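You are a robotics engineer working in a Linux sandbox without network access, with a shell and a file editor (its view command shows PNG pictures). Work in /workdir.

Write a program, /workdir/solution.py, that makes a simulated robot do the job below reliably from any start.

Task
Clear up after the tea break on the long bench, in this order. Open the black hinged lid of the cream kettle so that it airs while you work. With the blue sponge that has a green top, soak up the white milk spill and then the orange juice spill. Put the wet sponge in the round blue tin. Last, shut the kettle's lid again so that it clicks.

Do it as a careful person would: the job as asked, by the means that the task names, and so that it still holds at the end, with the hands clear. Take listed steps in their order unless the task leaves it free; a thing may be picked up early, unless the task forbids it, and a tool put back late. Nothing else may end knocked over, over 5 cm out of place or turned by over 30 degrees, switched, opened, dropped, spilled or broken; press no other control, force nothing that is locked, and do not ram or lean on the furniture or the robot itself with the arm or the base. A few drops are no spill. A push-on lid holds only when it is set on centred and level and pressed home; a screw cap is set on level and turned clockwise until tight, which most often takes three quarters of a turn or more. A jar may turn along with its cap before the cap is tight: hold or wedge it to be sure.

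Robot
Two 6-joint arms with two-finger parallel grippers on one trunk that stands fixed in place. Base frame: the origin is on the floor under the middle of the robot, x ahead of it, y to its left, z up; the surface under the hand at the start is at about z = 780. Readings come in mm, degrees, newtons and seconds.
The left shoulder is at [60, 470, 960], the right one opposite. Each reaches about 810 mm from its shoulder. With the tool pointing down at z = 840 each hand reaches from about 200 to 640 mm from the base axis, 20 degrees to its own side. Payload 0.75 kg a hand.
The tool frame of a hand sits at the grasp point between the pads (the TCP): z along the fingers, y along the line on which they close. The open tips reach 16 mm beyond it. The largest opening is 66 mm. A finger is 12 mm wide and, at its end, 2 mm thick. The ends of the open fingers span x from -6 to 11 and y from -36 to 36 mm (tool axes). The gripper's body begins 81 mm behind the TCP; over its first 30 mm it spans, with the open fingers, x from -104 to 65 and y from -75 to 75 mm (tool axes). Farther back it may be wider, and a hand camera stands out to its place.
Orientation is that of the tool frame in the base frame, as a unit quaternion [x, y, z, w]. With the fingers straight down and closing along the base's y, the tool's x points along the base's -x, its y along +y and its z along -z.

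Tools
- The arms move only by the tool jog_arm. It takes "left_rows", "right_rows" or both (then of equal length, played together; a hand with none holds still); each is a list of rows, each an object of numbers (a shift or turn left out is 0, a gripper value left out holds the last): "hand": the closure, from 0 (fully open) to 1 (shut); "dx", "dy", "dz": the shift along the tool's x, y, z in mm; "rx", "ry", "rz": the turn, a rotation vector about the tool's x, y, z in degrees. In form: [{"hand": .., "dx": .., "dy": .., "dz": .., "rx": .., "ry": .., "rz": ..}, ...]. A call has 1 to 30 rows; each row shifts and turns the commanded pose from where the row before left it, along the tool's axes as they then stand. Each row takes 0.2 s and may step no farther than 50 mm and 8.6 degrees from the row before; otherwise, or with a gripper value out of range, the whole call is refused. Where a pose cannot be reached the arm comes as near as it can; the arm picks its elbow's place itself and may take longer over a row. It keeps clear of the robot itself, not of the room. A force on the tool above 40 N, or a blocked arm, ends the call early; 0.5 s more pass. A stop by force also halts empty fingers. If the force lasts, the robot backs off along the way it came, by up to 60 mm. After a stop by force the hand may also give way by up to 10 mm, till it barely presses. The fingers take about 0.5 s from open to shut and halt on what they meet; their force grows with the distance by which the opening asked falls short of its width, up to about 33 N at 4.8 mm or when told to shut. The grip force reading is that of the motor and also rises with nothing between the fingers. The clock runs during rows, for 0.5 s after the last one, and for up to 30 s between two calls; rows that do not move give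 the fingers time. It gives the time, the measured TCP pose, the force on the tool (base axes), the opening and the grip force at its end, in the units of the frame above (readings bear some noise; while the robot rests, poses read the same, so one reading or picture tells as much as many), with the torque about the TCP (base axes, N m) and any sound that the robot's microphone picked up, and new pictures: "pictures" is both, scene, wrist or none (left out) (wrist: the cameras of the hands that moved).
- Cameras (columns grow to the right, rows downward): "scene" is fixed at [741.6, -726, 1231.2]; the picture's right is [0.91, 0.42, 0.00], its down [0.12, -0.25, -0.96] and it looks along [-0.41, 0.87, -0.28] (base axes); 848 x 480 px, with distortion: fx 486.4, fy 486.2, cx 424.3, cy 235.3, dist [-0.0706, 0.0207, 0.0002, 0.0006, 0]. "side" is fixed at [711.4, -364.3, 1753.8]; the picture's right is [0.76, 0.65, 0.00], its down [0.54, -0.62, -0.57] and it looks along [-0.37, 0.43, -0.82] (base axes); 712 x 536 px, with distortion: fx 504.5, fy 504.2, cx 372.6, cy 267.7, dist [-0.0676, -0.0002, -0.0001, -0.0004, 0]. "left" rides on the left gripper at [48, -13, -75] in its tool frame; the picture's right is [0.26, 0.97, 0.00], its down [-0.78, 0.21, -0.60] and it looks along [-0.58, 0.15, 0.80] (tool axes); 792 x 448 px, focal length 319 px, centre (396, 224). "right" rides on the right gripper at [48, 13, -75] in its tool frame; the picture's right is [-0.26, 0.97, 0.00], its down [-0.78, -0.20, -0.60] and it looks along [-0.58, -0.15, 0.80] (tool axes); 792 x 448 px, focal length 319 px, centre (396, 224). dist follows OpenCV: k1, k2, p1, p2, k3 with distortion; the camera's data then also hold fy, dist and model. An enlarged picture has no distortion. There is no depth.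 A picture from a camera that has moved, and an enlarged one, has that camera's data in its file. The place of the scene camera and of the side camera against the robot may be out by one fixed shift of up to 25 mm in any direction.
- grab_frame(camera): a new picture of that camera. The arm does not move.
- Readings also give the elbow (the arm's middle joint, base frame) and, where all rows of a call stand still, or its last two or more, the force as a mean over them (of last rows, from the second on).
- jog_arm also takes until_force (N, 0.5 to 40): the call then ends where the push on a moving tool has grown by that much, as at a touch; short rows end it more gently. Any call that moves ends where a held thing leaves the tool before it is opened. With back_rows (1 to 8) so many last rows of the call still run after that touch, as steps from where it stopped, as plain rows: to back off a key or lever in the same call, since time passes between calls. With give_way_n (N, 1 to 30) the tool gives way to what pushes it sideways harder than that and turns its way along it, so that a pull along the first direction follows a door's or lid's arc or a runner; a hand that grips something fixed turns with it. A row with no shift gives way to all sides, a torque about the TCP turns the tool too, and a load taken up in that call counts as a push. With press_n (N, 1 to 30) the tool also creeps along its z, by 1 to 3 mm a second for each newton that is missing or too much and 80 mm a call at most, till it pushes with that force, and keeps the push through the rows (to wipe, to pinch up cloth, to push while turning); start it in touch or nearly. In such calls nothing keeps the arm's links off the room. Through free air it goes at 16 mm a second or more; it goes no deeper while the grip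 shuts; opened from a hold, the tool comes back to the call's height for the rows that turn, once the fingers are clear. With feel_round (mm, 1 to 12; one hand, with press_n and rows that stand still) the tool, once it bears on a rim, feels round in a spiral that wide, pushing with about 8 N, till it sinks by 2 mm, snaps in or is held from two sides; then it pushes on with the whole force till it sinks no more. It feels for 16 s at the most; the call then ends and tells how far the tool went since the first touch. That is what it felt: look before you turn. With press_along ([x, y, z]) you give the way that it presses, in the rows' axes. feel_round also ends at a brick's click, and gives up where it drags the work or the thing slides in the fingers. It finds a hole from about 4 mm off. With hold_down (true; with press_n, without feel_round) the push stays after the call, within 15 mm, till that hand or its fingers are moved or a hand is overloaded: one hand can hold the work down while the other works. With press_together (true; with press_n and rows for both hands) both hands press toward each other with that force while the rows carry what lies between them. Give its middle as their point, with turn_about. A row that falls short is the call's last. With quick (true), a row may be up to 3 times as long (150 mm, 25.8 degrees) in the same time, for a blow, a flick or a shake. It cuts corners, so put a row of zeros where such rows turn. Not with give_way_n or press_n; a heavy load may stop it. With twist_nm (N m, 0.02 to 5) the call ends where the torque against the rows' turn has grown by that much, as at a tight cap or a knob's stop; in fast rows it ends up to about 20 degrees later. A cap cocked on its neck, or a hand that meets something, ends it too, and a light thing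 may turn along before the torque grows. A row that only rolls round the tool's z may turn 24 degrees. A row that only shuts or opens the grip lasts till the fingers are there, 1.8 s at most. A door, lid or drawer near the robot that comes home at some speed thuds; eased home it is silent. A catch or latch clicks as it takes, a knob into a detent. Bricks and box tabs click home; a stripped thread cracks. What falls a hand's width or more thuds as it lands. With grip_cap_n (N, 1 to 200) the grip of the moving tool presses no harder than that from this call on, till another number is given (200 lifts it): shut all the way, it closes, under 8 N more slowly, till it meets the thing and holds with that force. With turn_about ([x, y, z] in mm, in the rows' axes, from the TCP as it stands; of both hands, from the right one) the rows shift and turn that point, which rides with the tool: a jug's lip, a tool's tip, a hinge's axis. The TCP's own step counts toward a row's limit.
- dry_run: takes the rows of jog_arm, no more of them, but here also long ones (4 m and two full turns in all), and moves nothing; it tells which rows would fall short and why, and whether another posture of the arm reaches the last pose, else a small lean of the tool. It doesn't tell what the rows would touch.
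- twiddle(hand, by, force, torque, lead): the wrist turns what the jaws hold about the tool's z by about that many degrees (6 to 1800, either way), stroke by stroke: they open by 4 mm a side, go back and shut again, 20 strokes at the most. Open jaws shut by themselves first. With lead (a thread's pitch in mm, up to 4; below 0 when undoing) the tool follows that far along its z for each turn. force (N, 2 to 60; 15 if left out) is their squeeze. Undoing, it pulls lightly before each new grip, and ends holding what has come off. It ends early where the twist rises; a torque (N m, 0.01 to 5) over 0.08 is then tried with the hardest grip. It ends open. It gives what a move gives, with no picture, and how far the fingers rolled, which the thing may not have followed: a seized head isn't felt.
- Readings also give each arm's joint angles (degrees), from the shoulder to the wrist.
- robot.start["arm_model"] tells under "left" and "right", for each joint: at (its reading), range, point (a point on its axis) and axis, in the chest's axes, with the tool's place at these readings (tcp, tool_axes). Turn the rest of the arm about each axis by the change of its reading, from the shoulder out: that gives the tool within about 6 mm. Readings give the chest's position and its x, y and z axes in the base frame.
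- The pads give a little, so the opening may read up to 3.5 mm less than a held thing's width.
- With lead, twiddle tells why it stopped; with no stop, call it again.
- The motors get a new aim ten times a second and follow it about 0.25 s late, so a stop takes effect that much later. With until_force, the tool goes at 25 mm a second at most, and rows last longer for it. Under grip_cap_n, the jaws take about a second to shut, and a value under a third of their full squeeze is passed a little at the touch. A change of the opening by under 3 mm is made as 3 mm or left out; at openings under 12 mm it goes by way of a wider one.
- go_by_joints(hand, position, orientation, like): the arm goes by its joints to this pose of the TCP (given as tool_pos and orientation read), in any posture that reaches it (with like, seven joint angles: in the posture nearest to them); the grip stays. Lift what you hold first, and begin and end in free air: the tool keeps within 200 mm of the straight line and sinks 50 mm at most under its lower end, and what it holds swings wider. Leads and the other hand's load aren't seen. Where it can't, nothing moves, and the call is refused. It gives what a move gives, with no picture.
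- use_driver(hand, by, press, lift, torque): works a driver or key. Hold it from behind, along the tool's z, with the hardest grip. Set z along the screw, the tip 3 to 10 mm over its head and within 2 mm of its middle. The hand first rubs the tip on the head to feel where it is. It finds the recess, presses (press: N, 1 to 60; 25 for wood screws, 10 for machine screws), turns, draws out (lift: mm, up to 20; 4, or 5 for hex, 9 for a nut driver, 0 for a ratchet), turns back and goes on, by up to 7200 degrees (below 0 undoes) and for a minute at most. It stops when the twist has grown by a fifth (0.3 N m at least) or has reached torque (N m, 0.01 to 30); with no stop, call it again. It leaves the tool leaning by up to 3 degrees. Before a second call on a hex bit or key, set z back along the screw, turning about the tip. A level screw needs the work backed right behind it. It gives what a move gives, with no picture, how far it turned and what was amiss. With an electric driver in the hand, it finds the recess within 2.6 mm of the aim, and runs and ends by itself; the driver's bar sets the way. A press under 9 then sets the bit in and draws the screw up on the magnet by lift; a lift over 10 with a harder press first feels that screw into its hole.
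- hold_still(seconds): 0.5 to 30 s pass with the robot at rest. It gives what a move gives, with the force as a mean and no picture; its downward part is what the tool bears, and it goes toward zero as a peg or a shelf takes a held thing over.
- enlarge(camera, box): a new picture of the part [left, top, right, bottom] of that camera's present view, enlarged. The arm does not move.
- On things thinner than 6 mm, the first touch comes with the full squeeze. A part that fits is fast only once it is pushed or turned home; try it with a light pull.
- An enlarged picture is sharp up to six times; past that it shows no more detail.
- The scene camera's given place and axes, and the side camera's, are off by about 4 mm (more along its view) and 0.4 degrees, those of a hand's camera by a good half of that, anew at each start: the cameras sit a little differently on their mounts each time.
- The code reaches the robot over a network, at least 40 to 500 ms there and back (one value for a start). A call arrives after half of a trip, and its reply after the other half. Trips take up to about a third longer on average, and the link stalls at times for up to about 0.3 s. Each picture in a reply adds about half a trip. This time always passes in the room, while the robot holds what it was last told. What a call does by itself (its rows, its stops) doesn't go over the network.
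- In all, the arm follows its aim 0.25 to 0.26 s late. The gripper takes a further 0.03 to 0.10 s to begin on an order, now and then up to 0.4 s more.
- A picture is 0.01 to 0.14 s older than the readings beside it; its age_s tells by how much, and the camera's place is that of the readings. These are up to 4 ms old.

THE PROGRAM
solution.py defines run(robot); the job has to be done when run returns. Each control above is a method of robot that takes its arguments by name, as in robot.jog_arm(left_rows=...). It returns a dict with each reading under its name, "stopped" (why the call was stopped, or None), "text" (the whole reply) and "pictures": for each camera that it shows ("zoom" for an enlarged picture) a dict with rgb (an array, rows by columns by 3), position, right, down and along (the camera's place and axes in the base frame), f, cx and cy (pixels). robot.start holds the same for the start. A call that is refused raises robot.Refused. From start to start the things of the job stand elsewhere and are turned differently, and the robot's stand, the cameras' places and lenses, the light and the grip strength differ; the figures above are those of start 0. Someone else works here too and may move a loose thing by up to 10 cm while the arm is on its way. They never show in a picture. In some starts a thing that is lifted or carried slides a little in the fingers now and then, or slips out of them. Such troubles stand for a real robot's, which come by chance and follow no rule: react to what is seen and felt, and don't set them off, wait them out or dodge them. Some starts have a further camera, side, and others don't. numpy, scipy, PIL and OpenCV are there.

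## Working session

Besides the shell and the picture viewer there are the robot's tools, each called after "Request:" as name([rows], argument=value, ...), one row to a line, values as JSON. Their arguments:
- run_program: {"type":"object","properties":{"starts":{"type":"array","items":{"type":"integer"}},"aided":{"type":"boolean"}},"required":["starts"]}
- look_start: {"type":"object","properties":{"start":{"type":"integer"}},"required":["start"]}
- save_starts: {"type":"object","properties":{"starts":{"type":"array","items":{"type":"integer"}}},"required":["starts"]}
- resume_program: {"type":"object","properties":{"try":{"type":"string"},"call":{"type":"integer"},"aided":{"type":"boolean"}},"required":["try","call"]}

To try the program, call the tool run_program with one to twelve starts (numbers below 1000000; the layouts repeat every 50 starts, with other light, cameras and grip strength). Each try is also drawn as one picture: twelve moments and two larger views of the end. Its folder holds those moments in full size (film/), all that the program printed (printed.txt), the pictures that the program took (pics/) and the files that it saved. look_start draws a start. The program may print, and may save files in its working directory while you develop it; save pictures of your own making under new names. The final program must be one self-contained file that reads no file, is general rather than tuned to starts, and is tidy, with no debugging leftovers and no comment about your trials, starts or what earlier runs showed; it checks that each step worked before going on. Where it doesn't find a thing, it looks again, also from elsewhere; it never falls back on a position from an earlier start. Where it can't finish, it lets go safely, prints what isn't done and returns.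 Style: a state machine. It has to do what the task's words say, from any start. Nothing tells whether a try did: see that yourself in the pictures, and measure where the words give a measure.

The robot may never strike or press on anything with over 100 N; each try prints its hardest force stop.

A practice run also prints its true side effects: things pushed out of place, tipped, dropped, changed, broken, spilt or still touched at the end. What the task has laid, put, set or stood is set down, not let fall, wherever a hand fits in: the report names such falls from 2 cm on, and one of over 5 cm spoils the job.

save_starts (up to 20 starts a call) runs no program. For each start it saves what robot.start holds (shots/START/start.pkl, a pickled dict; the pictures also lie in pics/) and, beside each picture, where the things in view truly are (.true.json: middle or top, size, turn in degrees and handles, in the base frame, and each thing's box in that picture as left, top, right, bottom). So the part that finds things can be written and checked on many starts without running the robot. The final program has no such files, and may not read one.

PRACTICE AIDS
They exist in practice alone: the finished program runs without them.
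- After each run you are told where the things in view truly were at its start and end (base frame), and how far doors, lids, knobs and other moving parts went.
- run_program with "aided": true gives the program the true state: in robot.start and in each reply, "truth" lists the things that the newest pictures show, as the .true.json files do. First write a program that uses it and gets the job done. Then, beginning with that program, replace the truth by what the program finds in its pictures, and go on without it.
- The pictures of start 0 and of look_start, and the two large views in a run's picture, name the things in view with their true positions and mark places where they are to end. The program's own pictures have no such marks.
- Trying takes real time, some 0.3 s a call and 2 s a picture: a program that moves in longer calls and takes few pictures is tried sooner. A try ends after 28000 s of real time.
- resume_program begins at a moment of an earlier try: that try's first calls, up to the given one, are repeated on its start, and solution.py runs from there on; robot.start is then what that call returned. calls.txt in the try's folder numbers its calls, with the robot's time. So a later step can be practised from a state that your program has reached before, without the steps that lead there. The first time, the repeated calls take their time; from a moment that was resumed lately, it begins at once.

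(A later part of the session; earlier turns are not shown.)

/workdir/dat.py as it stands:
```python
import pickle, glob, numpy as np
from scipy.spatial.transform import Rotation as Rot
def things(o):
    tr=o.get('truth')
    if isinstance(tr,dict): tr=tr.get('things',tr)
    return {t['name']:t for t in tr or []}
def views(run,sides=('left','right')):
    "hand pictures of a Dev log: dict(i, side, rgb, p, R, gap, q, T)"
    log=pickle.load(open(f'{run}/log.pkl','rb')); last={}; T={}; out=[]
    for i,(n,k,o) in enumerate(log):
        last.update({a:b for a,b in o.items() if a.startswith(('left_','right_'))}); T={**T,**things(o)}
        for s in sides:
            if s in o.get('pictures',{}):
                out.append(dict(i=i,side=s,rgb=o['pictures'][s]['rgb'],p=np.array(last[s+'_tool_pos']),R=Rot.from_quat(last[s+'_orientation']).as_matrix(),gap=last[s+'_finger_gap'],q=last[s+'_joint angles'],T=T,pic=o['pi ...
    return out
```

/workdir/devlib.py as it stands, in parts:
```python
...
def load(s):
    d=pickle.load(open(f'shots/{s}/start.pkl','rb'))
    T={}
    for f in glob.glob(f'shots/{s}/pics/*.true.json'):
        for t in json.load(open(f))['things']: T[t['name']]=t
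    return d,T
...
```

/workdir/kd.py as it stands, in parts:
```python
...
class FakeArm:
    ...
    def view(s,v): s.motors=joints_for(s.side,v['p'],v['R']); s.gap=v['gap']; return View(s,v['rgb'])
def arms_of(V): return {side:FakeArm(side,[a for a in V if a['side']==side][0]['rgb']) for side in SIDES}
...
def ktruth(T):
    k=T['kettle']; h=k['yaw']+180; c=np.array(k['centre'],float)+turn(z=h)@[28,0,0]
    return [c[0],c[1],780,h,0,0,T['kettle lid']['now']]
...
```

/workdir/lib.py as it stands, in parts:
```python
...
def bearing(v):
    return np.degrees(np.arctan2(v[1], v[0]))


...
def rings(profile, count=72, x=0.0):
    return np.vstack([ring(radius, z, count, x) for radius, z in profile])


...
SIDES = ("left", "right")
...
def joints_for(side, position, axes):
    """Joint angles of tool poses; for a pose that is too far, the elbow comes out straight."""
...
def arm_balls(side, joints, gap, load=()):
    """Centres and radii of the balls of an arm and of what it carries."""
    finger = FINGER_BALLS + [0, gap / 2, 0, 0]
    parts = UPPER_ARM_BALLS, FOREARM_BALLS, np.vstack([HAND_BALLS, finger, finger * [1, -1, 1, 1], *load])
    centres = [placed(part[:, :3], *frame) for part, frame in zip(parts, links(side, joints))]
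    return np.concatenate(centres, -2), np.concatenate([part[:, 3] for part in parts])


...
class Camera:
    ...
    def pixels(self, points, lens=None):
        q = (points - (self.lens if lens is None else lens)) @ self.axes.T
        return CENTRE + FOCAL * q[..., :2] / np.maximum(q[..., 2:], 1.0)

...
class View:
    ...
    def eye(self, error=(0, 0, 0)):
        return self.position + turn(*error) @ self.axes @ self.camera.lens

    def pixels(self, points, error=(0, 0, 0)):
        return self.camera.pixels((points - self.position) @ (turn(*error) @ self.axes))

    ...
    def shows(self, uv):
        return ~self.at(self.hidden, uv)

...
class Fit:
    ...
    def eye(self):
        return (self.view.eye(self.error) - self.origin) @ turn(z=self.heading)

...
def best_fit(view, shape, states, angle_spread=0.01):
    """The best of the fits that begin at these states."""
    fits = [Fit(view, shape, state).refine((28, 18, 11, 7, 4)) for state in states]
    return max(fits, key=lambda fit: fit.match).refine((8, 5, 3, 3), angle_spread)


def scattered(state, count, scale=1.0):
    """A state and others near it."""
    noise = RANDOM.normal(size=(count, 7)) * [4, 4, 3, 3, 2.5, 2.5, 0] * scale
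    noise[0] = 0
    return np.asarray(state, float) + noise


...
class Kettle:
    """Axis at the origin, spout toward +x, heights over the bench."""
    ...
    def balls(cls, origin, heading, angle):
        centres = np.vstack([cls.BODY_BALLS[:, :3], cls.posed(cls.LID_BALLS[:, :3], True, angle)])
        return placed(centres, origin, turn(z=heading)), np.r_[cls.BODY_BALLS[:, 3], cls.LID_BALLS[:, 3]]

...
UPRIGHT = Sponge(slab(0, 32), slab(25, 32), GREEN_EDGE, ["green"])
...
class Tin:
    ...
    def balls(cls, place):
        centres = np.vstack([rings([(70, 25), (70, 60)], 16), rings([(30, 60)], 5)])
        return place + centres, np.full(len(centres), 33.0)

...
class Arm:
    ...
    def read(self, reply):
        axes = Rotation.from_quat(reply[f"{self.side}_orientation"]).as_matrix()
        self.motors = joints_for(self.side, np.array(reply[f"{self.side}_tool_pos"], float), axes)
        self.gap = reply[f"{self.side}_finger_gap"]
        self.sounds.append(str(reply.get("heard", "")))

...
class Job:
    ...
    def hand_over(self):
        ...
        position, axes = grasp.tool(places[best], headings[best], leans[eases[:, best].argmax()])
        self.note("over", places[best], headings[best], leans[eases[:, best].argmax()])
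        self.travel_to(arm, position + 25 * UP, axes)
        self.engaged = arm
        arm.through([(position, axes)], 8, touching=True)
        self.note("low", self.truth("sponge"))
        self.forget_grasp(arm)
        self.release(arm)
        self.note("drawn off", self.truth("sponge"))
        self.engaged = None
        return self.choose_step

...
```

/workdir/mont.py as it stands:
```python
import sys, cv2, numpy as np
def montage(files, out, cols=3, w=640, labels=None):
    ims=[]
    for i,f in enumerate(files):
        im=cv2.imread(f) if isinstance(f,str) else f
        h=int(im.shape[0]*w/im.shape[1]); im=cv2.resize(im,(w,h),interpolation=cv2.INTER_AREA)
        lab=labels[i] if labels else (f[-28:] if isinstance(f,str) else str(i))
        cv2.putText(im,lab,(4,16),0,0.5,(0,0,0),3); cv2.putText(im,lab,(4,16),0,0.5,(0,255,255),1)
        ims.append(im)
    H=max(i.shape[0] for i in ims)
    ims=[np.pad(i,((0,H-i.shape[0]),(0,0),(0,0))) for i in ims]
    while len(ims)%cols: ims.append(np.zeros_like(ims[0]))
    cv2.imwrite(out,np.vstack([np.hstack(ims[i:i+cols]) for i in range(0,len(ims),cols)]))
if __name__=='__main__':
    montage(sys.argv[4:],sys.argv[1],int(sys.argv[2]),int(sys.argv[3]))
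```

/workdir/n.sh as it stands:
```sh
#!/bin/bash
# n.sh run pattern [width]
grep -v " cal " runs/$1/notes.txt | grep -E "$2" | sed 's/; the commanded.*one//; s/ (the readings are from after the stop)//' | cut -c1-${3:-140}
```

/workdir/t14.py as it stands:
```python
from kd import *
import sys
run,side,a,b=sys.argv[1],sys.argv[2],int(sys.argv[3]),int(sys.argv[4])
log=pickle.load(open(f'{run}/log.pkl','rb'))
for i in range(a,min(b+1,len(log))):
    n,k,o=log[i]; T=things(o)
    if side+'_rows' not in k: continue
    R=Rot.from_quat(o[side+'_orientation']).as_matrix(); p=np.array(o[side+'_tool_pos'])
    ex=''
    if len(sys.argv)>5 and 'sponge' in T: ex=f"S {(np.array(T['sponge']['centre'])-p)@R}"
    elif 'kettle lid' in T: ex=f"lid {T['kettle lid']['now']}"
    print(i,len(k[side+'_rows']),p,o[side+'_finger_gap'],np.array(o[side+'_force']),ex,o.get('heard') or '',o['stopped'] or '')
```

```bash
cd /workdir && ./n.sh 032_start6 . | sed -n '/83s pick/,/134s/p' | grep "s sponge"; ./n.sh 032_start6 "sponge|tinfit" | sed -n '/277s/,$p' | head -14; python t14.py runs/032_start11 left 68 74 s; for s in 1 5 19 15 20 37 4 10 16 8; do echo "== $s"; ./n.sh 032_start$s . | sed -n '/s tin \[/,/drawn off/p' | grep -v tinfit | cut -d' ' -f3- | tr '\n' ';' | sed 's/drawn off/off/'; echo; done
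```

```text
[39] 98s sponge [312.7 156.3 780.8 95.7 0.1 0.9] 0.90 198 [308 161 796] 
[44] 106s sponge [313.8 156.7 780.8 96 -0.3 -0.6] 0.87 250 [308 161 796] 
[49] 111s sponge [313.7 157 781 96 -0.2 -1 ] 0.84 229 [308 161 796] 
[107] 277s sponge [326.7 1.8 778.9 60.5 -1.8 0.6] 0.88 121 [328 7 796] 
[110] 285s sponge [328.2 3.2 778.6 60.8 -1.1 -0.8] 0.92 158 [328 7 796] 
[115] 294s sponge [330 2.6 785.1 61 -2.6 -4.3] 0.84 208 [328 7 796] 
[118] 297s sponge [331.3 2.6 782.6 60.9 -2.3 -4.1] 0.88 222 [328 7 796] 
[123] 302s sponge [330.5 2 782.5 61 -2.5 -4 ] 0.89 203 [328 7 796] 
[132] 329s tinfit [551.8 -257.3 779.4 51.3 0.8 0.4] 0.86 123 
[136] 342s tinfit [558.5 -260.3 776.6 7.6 -0.9 -0.1] 0.77 134 
[151] 374s tinfit [567.6 -272.1 780.1 16 -0.5 -0.9] 0.71 118 
68 6 [317.1  21.8 827.1] 50.6 [ 3.1 -2.7  5.6] S [10.  -3.4 16.4]  
69 5 [316.8  22.7 825.7] 65.8 [ 2.2 -0.1  3.8] S [ 5.6 -5.1 29.7]  
70 6 [315.6  23.9 836.8] 65.8 [-1.6  2.1 -8.7] S [ 5.2 -7.5 38.6]  
71 2 [316.4  22.3 841.6] 0.2 [ 3.8 -6.1  0.4] S [ 1.9 18.8 43.2]  
72 5 [317.8  24.2 884.9] 0.0 [-0.6  1.1 -8.5] S [ 4.1 -4.6 55.9]  
73 20 [ 276.3  457.6 1197.4] 0.0 [ -8.6  -0.4 -13.5] S [-2.8 -1.8 51.7]  
== 1
tin [569.1 -71.7 780 ] [577 -79 822] 14.88 [-48.7 61.6 40 9.3 38.5 164.2] ;low [566 -77.3 780 ] miss [3.3 -2.2 9.5] aim [554.7 -68.3 840.5] [555 -76 840] ;opened [553 -72 833] ;felt 46.70 [553 -78 834] ;felt 0.00 [586 -68 800] ;off [586 -68 800] [572 -81 822] ;
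== 5
tin [568.3 -53.6 780 ] [575 -58 822] 17.56 [-43.2 63.2 36.3 -11.6 45.7 -160.8] ;low [566.7 -54.9 780 ] miss [0.4 -3.4 7.2] aim [558.5 -46.2 831.4] [567 -43 831] ;opened [567 -53 800] ;felt 0.10 [567 -53 800] ;off [567 -53 800] [572 -50 822] ;
== 19
tin [587.8 -93.8 780 ] [587 -96 822] 1.24 [-45.3 67.4 27.8 -20.1 42.5 16.6] ;over [327.1 -20.4 780 ] 40 20 ;low [320 -24 811] ;opened [323 -20 796] ;felt 0.00 [323 -20 796] ;off [323 -20 796] ;tin [588.3 -99.1 780 ] [587 -96 822] 14.50 [46 48.2 67.7 -47.4 44.5 -102.2] ;low [585.1 -96.5 780 ] miss [2.6 1.9 8.6] aim [575 -91.4 840.5] [577 -92 834] ;opened [602 -94 800] ;felt 0.00 [602 -94 800] ;drawn off [602 -94 800] [584 -95 822] ;
== 15
tin [585.7 -93.7 780 ] [588 -98 822] 11.21 [-48.3 64.5 37.8 13.6 28.2 166.9] ;low [579.6 -96.7 780 ] miss [2.2 -0.7 10.9] aim [574.2 -80.5 851 ] [570 -81 853] ;opened [573 -84 832] ;felt 0.00 [572 -109 800] ;TROUBLE put_away the left arm stopped in row 3 (left hand): the force on the tool passed its limit at 40 N [572 -109 800] ;knob 23.20 ;lowered | lid 5.40 [0 -2 0] 1;pressed 9 | lid 0.40 [0 -2 0] 1;
== 20
tin [637.8 -100.4 780 ] [636 -104 822] 12.81 [20 60.6 44.9 50.6 57.1 98.9] ;low [635.9 -99.3 780 ] miss [0.6 0.2 8.2] aim [632.8 -110.9 844.2] [623 -106 847] ;opened [622 -112 831] ;felt 52.20 [623 -112 832] ;felt 44.20 [625 -116 832] ;felt 0.00 [622 -114 831] ;off [622 -114 831] [634 -106 822] ;
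== 37
tin [523.5 -86.8 780 ] [530 -92 822] 14.37 [-46.8 57.9 47.7 -21.2 34.9 -151.6] ;low [526.1 -93.7 780 ] miss [1.1 -1 6.9] aim [520.9 -90.3 839 ] [513 -90 837] ;opened [510 -84 831] ;felt 54.70 [510 -84 832] ;felt 48.30 [509 -85 832] ;felt 0.00 [509 -85 831] ;off [509 -85 831] [525 -91 822] ;
== 4
tin [644.4 -128.7 780 ] [649 -141 822] 21.58 [32.6 59.8 39.6 -6.9 61.1 -162.3] ;low [645.7 -136.6 780 ] miss [1.9 1.8 6 ] aim [631.3 -140.5 820.2] [631 -141 815] | lid 81.90 [8 -11 0] 13;opened [638 -138 800] ;felt 0.00 [638 -138 800] ;off [638 -138 800] [649 -141 822] ;
== 10
tin [593.7 -161.4 780 ] [597 -167 822] 26.69 [32.8 48.9 62.6 -7.4 52.1 -156.2] ;low [594.2 -165 780 ] miss [3.2 1.9 10.3] aim [588.8 -160.5 811.7] [594 -162 801] | lid 80.80 [0 0 0] 1;opened [593 -161 800] | lid 80.90 [0 0 0] 1;felt 44.00 [593 -161 800] | lid 81.70 [0 0 0] 1;felt 0.00 [579 -188 805] ;off [607 -182 881] [597 -167 822] ;tin [594.2 -165 780 ] [597 -167 822] 26.61 [33.6 48.9 62.3 -10.4 55.1 -144.1] ;low [594.1 -164.6 780 ] miss [2.7 3.1 9.7] aim [581.8 -161.9 811.3] [588 -164 806] | lid 80.00 [0 -1 0] 1;opened [585 -159 800] | lid 79.60 [0 -1 0] 1;felt 36.30 [587 -161 801] | lid 81.50 [0 -1 0] 1;felt 0.00 [588 -132 800] | lid 82.00 [0 -1 0] 1;drawn off [588 -132 800] [597 -167 822] ;
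== 16
tin [589 25 780] [593 17 822] 20.48 [-37.8 62.1 35.6 -7.8 58.9 -161.9] ;low [585.1 23 780 ] miss [1.5 -0.3 -0.7] aim [577.9 32.5 816.1] [580 34 817] ;opened [584 30 802] ;felt 3.20 [566 20 807] ;off [585 15 901] [591 20 822] ;tin [585.5 23.5 780 ] [591 20 822] 21.83 [-38.1 59.3 43.1 -11.8 51.5 -159.1] ;low [585.1 21.6 780 ] miss [-0.2 1.1 -2.3] aim [572.6 21.6 809.6] [580 23 804] ;opened [580 21 800] ;felt 31.00 [579 21 802] ;felt 0.70 [580 22 800] ;drawn off [580 22 800] [586 20 822] ;
== 8
tin [588.5 -211.9 780 ] [573 -204 822] 22.53 [30.4 43.4 71.1 -11.7 52.1 -141.5] ;low [578.4 -201.3 780 ] miss [-1.3 -0.8 0.2] aim [563.4 -199.7 811.8] [558 -202 811] ;opened [563 -202 800] ;felt 0.00 [565 -186 800] ;off [565 -186 800] [573 -204 822] ;
```

```bash
cd /workdir && cat > t23.py <<'EOF'
from kd import *
import sys,re
for run in sys.argv[1:]:
    notes=open(f'runs/{run}/notes.txt').read(); i=int(re.findall(r'\[(\d+)\] \d+s low \[.*miss',notes)[0])
    log=pickle.load(open(f'runs/{run}/log.pkl','rb')); side='left' if 'left_rows' in log[i][1] else 'right'; print(run,side)
    for j in range(i-3,i+(8 if '15' in run else 1)):
        n,k,o=log[j]
        if side+'_rows' not in k: continue
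        T=things(o); R=Rot.from_quat(o[side+'_orientation']).as_matrix()
        d=R@np.sum([[r.get(a,0) for a in ('dx','dy','dz')] for r in k[side+'_rows']],0)
        print('  ',j,'cmd',d,np.array(o[side+'_tool_pos']),o[side+'_finger_gap'],'F',np.array(o[side+'_force']),T.get('biscuit tin',{}).get('centre'))
EOF
python t23.py 032_start1 032_start5 032_start19 032_start15 032_start20
```

```text
032_start1 left
   70 cmd [-0.9 -0.6  0.2] [547.3 -69.6 953.1] 49.0 F [-22.   26.9  -3.9] [577.0, -79.0, 822.0]
   71 cmd [ -5.8  14.6 -96.8] [545.2 -62.9 861. ] 49.0 F [-0.4  0.1  3.8] [577.0, -79.0, 822.0]
   72 cmd [-3.7 -3.7 -3.4] [543.3 -62.4 853.1] 48.6 F [-16.1  19.9   2.5] [577.0, -79.0, 822.0]
   73 cmd [ 0.6 -0.3 -8.9] [545.5 -64.1 851.7] 47.4 F [-6.7 10.   6.4] [577.0, -79.0, 822.0]
032_start5 left
   76 cmd [-2.6 -0.3 -0.9] [565.6 -44.8 947.5] 51.9 F [ 3.2 -2.8  1.3] [575.0, -58.0, 822.0]
   77 cmd [-10.    9.8 -91.8] [558.6 -40.2 857. ] 51.9 F [-16.2  15.8   1.9] [575.0, -58.0, 822.0]
   78 cmd [ 4.8  3.6 -9.4] [563.3 -38.2 850.1] 51.9 F [ 6.7 -5.6  4.7] [575.0, -58.0, 822.0]
   79 cmd [ -9.2  -1.7 -14. ] [558.1 -41.2 842.9] 49.4 F [ 13.4 -11.7   8.7] [574.0, -57.0, 822.0]
032_start19 right
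   104 cmd [ 5.6 -3.9  5.3] [573.9 -89.7 950.4] 49.2 F [-14.7 -15.8  -1.5] [587.0, -96.0, 822.0]
   105 cmd [-16.2 -12.5 -99.5] [565.9 -97.4 853. ] 49.2 F [-1.9 -1.2  3.7] [587.0, -96.0, 822.0]
   106 cmd [ 0.3  3.5 -2.3] [565.  -96.3 847.6] 49.2 F [-14.1 -15.5   2.5] [587.0, -96.0, 822.0]
   107 cmd [ -0.2  -4.1 -14.8] [567.1 -96.8 843.7] 47.7 F [-9.9 -7.7  8.7] [587.0, -96.0, 822.0]
032_start15 left
   68 cmd [-3.4  1.5 13.4] [571.5 -75.5 957.3] 48.5 F [ 9.1 -8.6 -0.1] [588.0, -98.0, 822.0]
   69 cmd [ -10.6   12.7 -113.3] [566.6 -70.  861.2] 48.5 F [-11.5  14.5   3.5] [588.0, -98.0, 822.0]
   70 cmd [ 1.7  0.7 -1.9] [565.7 -69.8 856.5] 48.5 F [-21.5  25.5   2.6] [588.0, -98.0, 822.0]
   71 cmd [ -1.9   0.3 -10.9] [567.  -69.1 855.7] 48.5 F [-11.2  14.9   7.7] [588.0, -98.0, 822.0]
   72 cmd [0. 0. 0.] [568.4 -67.5 856.4] 66.0 F [-7.8 10.4 -0.2] [586.0, -99.0, 822.0]
   73 cmd [ 3.5 -4.4 38.9] [567.1 -68.9 857.1] 66.0 F [ 0.8 -1.1 -5.7] [586.0, -99.0, 822.0]
   74 cmd [0. 0. 0.] [567.1 -69.9 860. ] 0.0 F [ 6.  -6.6 -3.3] [586.0, -99.0, 822.0]
   75 cmd [ 1.1 -4.  39.8] [567.3 -71.6 876. ] 0.0 F [-14.3  18.6   2.4] [586.0, -99.0, 822.0]
   76 cmd [-20.6  11.7  43.5] [547.5 -58.6 889.8] 0.0 F [ 21.7 -27.2  -5.2] [586.0, -99.0, 822.0]
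   77 cmd [ 0.9 -1.1 35.8] [546.8 -59.9 926.7] 0.0 F [ 16.9 -22.3  -4.5] [586.0, -99.0, 822.0]
   78 cmd [-134.5  -54.6  516. ] [ 268.6  460.2 1186.7] 0.0 F [ -8.6   1.1 -14.6] [586.0, -99.0, 822.0]
032_start20 right
   91 cmd [ 6.2 -2.  14.1] [ 629.7 -118.3  953.6] 50.0 F [-4.2 -0.7 -6. ] [636.0, -104.0, 822.0]
   92 cmd [ -15.8   -2.4 -108.2] [ 627.  -118.2  870.4] 50.0 F [-27.5 -10.1   1.2] [636.0, -104.0, 822.0]
   93 cmd [ -5.2  -6.  -18.6] [ 622.1 -122.1  855. ] 50.0 F [5.7 2.1 4. ] [636.0, -104.0, 822.0]
   94 cmd [-2.8  4.6 -4.3] [ 621.  -121.2  853.4] 48.8 F [-23.7 -10.5   5.6] [636.0, -104.0, 822.0]
```

View /workdir/runs/032_start6/film.png

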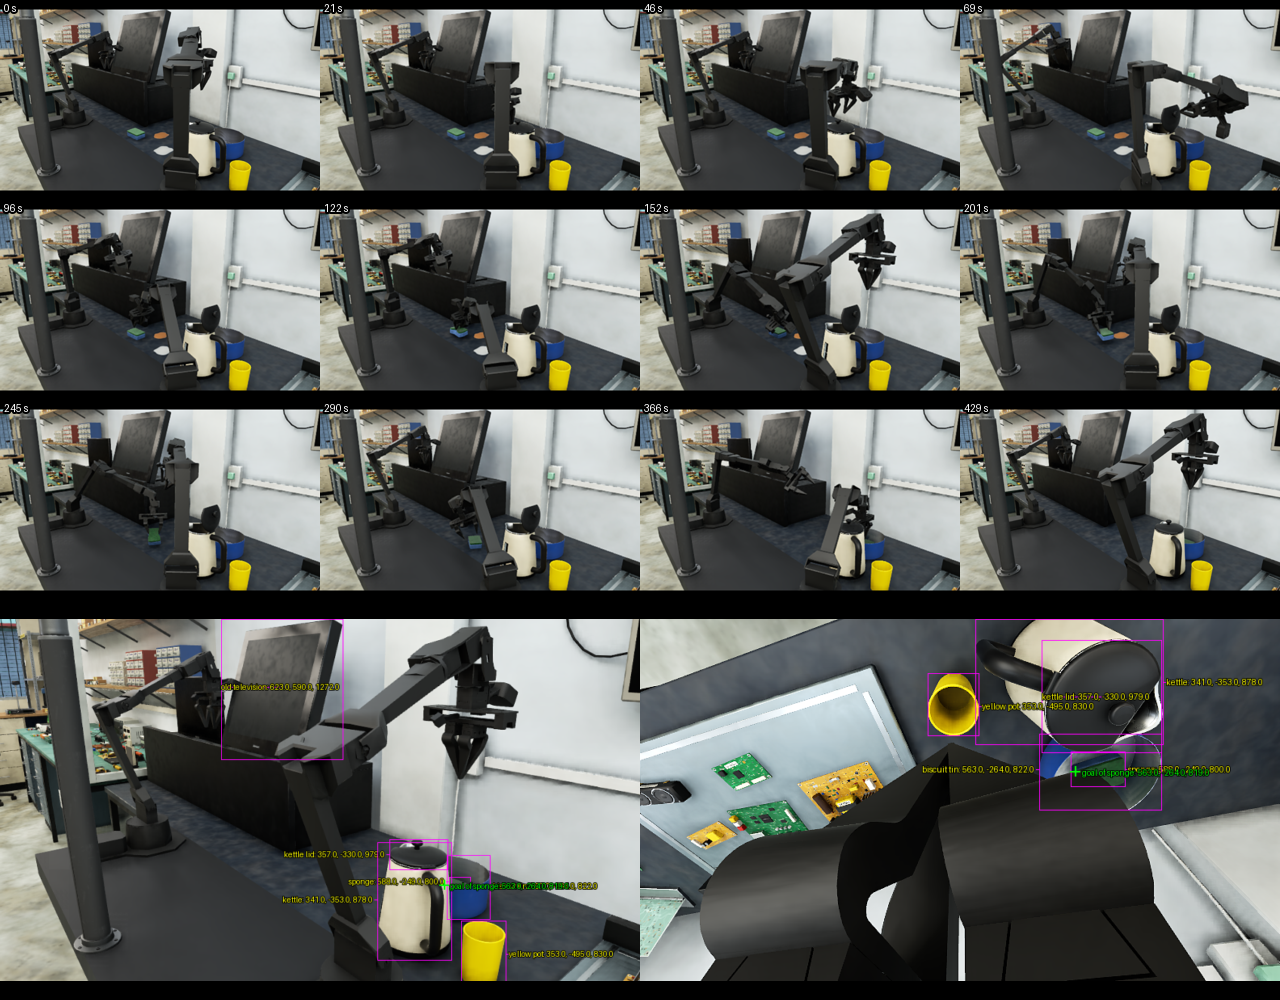

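```bash
cd /workdir && cat > t24.py <<'EOF'
from kd import *
import sys,re
for run in sys.argv[1:]:
    notes=open(f'runs/{run}/notes.txt').read(); i=int(re.findall(r'\[(\d+)\] \d+s low \[.*miss',notes)[0])
    log=pickle.load(open(f'runs/{run}/log.pkl','rb')); side='left' if 'left_rows' in log[i][1] else 'right'
    T={}
    for n,k,o in log[:i-8]: T.update(things(o))
    K=ktruth(T); fits=[l for l in open(f'runs/{run}/fits.txt') if 'none' not in l and int(l.split()[0])<i]
    print(run,side,np.array(K[:4]),'last fit',fits[-1].split(']')[0],'|',fits[-2].split(']')[0])
    C,Rr=Kettle.balls(np.array(K[:3]),K[3],82)
    for j in range(i-4,i+1):
        n,k,o=log[j]
        if side+'_rows' not in k: continue
        q=joints_for(side,np.array(o[side+'_tool_pos']),Rot.from_quat(o[side+'_orientation']).as_matrix()); c,r=arm_balls(side,q,50)
        D=np.linalg.norm(c[:,None]-C,axis=-1)-r[:,None]-Rr; a,b=np.unravel_index(D.argmin(),D.shape); t=things(o)
        print('  ',j,q,round(D.min()),'arm',a,c[a],'kettle',b,C[b],t.get('kettle lid',{}).get('now'))
EOF
python t24.py 032_start6 032_start4 032_start10 032_start8; cat armview.py | head -30
```

```text
032_start6 right [ 329. -305.  780.   92.] last fit 32 [345.8 -415.8 776.2 87.9 -2.2 1.2 82.1 | 30 [335.9 -315.3 779.5 90.4 0.3 0.3 81.8
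   137 [ 23.2  38.   56.3  -0.3  74.7 -66.1] 44 arm 12 [ 387.6 -329.3 1150.2] kettle 31 [ 367.4 -352.  1066.2] 81.9
   138 [ 23.7  47.3  57.3  -0.6  74.8 -66.5] 0 arm 7 [ 385.7 -345.8 1096.8] kettle 31 [ 367.4 -352.  1066.2] 81.0
   139 [ 23.6  48.3  55.7  -0.1  75.  -66.3] -1 arm 7 [ 388.7 -344.8 1092.7] kettle 31 [ 367.4 -352.  1066.2] 74.8
   140 [ 23.1  50.7  56.8  -0.6  74.3 -66.2] -12 arm 6 [ 365.4 -363.4 1086.8] kettle 31 [ 367.4 -352.  1066.2] 42.8
032_start4 right [ 380. -305.  780.   92.] last fit 30 [396.9 -361.2 780 91.1 -1.6 -0.8 82  | 28 [381.5 -301.4 779.8 92.4 0.3 0.3 81.6
   98 [  32.7   49.4   41.6   -8.3   60.7 -162.6] 19 arm 5 [ 315.2 -336.8 1109.6] kettle 21 [ 345.  -354.5 1066.2] 82.0
   99 [  32.8   49.2   41.    -9.    61.2 -162.3] 21 arm 5 [ 314.7 -336.8 1110.6] kettle 21 [ 345.  -354.5 1066.2] 82.0
   100 [  32.5   56.8   41.    -8.3   60.5 -162.8] -6 arm 5 [ 330.  -328.7 1071.5] kettle 21 [ 345.  -354.5 1066.2] 81.9
   101 [  32.6   57.6   41.4   -8.6   61.1 -162.6] -5 arm 5 [ 331.1 -327.3 1066.9] kettle 21 [ 345.  -354.5 1066.2] 81.9
   102 [  32.7   58.4   41.2   -8.7   60.5 -162.5] -5 arm 5 [ 332.2 -326.2 1062.6] kettle 21 [ 345.  -354.5 1066.2] 81.9
032_start10 right [ 329.5 -303.   780.    91. ] last fit 34 [337 -341.1 778.6 88.3 -1.1 0.1 81.9 | 32 [328.1 -302.9 781 90.2 0.1 0.5 81.9
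   94 [  32.2   38.7   61.7   -7.3   52.2 -157.5] 46 arm 6 [ 315.8 -335.  1146.9] kettle 20 [ 310.  -351.5 1066.9] 82.0
   95 [  32.4   46.5   62.7   -7.4   50.8 -157.3] 12 arm 6 [ 334.1 -321.8 1104.9] kettle 19 [ 330.4 -351.2 1066.9] 82.0
   96 [  32.2   47.9   61.5   -7.5   52.  -157.3] 8 arm 5 [ 312.2 -341.8 1109.8] kettle 20 [ 310.  -351.5 1066.9] 81.9
   97 [  32.4   48.3   62.1   -8.    51.2 -157.2] 6 arm 5 [ 312.6 -340.3 1107.6] kettle 20 [ 310.  -351.5 1066.9] 80.8
032_start8 right [ 329.5 -305.   780.    91. ] last fit 36 [341.5 -332.7 790.4 93 -1.6 0.1 82.7 | 34 [338.7 -307.8 780.3 90.9 -0.1 0.3 81.6
   93 [  31.2   32.1   71.4  -11.3   54.3 -141.6] 57 arm 12 [ 343.5 -298.  1153.2] kettle 32 [ 350.7 -352.8 1066.9] 81.9
   94 [  31.6   40.7   71.7  -11.9   54.8 -141. ] 25 arm 7 [ 345.1 -314.8 1114.2] kettle 32 [ 350.7 -352.8 1066.9] 81.9
   95 [  31.2   42.3   70.9  -11.4   54.5 -141.5] 19 arm 7 [ 350.1 -314.1 1106.2] kettle 32 [ 350.7 -352.8 1066.9] 81.9
   96 [  31.4   43.1   71.7  -11.7   54.7 -141.5] 16 arm 6 [ 326.4 -333.2 1115.2] kettle 19 [ 330.4 -353.2 1066.9] 81.9
from devlib import *
from lib0 import *
from mont import montage
def rect(C,O,A,B,ra,rb,s):
    a,b=np.meshgrid(np.arange(ra[0],ra[1],1/s),np.arange(rb[1],rb[0],-1/s))
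    uv=np.nan_to_num(proj(C,O+a[...,None]*A+b[...,None]*B),nan=-10).astype(np.float32)
    im=cv2.remap(np.ascontiguousarray(C['rgb'][...,::-1]),uv[...,0],uv[...,1],cv2.INTER_CUBIC); im=(255*(im/255)**.5).astype(np.uint8)
    for t in range(-400,700,50):
        if ra[0]<=t<ra[1]: x=int((t-ra[0])*s); im[::6,x]=(0,0,255); cv2.putText(im,str(t),(x,12),0,.4,(0,255,255))
        if rb[0]<t<=rb[1]: y=int((rb[1]-t)*s); im[y,::6]=(0,0,255); cv2.putText(im,str(t),(0,y),0,.4,(0,255,255))
    return im
ims=[]
for s,h,c,mode in ((31,'left','scene','side'),(10,'right','scene','side'),(20,'left','side','top'),(16,'right','side','top')):
    d,T=load(s); q=canon(h,d[h+'_joint angles']); A=Rz(q[0])@Ry(q[1]); e=SH[h]+A@[60,0,300]; B=A@Ry(q[2]); print(q)
    ims.append(rect(d['pictures'][c],e,B[:,2],-B[:,0] if mode=='side' else B[:,1],(-120,480),(-260,120) if mode=='side' else (-190,190),1.6))
montage(ims,'v/a.png',2,960,['']*4)
```

```bash
cd /workdir && cat > t25.py <<'EOF'
from kd import *
import glob
from multiprocessing import Pool
def one(run):
    try: log=pickle.load(open(f'{run}/log.pkl','rb'))
    except Exception: return []
    last={}; out=[]
    for i,(n,k,o) in enumerate(log):
        for name,t in things(o).items():
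            if name in ('sponge','biscuit tin','kettle'):
                c=np.array(t['centre'])
                if name in last and np.linalg.norm(c-last[name][1])>25 and 'left_tool_pos' in o:
                    d=min(np.linalg.norm(np.array(x[s+'_tool_pos'])-p) for s in SIDES for x,p in ((o,c),(log[last[name][0]][2],last[name][1])) if s+'_tool_pos' in x)
                    if d>(70 if name=='sponge' else 170) and abs(c[2]-last[name][1][2])<3 and i-last[name][0]<4: out.append((run[5:],i,name,last[name][1],c,int(d)))
                last[name]=i,c
    return out
if __name__=='__main__':
    runs=sorted(glob.glob('runs/0[0-9][0-9]_*')); runs=[r for r in runs if glob.glob(r+'/log.pkl')]
    print(len(runs))
    for o in Pool(4).map(one,runs):
        for x in o[:2]: print(*x)
EOF
nproc; free -g | head -2; python t25.py; cat > t26.py <<'EOF'
"dataset of true-vs-read hand poses"
from kd import *
import glob,sys
from multiprocessing import Pool
def one(run):
    V=views(run); A=arms_of(V); out=[]; log=pickle.load(open(f'{run}/log.pkl','rb'))
    for v in V[:70]:
        arm=A[v['side']]; view=arm.view(v); T=things(log[v['i']][2]); items=[]
        if 'kettle' in T and 'kettle lid' in T and abs(T['kettle']['centre'][2]-878)<2: items.append(('kettle',Kettle,ktruth(T)))
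        if 'sponge' in T and abs(T['sponge']['centre'][2]-796)<1 and v['gap']>60:
            c=np.array(T['sponge']['corners']); e=max((c[1]-c[0],c[3]-c[0]),key=np.linalg.norm); items.append(('sponge',UPRIGHT,[*T['sponge']['centre'][:2],780,bearing(e),0,0,0]))
        if 'biscuit tin' in T: items.append(('tin',Tin,[*T['biscuit tin']['centre'][:2],780,0,0,0,0]))
        for name,shape,truth in items:
            if not view.shows(view.pixels(np.array(truth[:3])+rings([(40,30),(40,200 if name=='kettle' else 32)],6))).any(): continue
            f=best_fit(view,shape,scattered(best_fit(view,shape,scattered(truth,16,1.3)).state,6,.5),2.0 if name=='kettle' else .01)
            if f.match>.66 and f.count>(110 if name=='kettle' else 70) and f.information is not None:
                prev=[x[2] for x in log[:v['i']] if v['side']+'_rows' in x[1]]
                qs=[joints_for(v['side'],np.array(o[v['side']+'_tool_pos']),Rot.from_quat(o[v['side']+'_orientation']).as_matrix()) for o in prev[-6:]]
                out.append(dict(run=run,i=v['i'],side=v['side'],name=name,motors=view.motors,state=f.state,truth=np.array(truth),info=f.information,match=f.match,count=f.count,period=shape.PERIOD,dist=np.linalg.norm(f.eye()),before=qs))
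    return out
if __name__=='__main__':
    runs=sorted(glob.glob('runs/029_*')+glob.glob('runs/03[12]_*')+glob.glob('runs/01[68]_*'))
    D=sum(Pool(4).map(one,runs,1),[]); pickle.dump(D,open('sight.pkl','wb')); print(len(D))
EOF
export OMP_NUM_THREADS=1 OPENBLAS_NUM_THREADS=1; time python t26.py
```

```text
2
               total        used        free      shared  buff/cache   available
Mem:               3           0           3           0           0           3
82
1112
real	8m40.622s
user	16m22.475s
sys	0m4.640s
```

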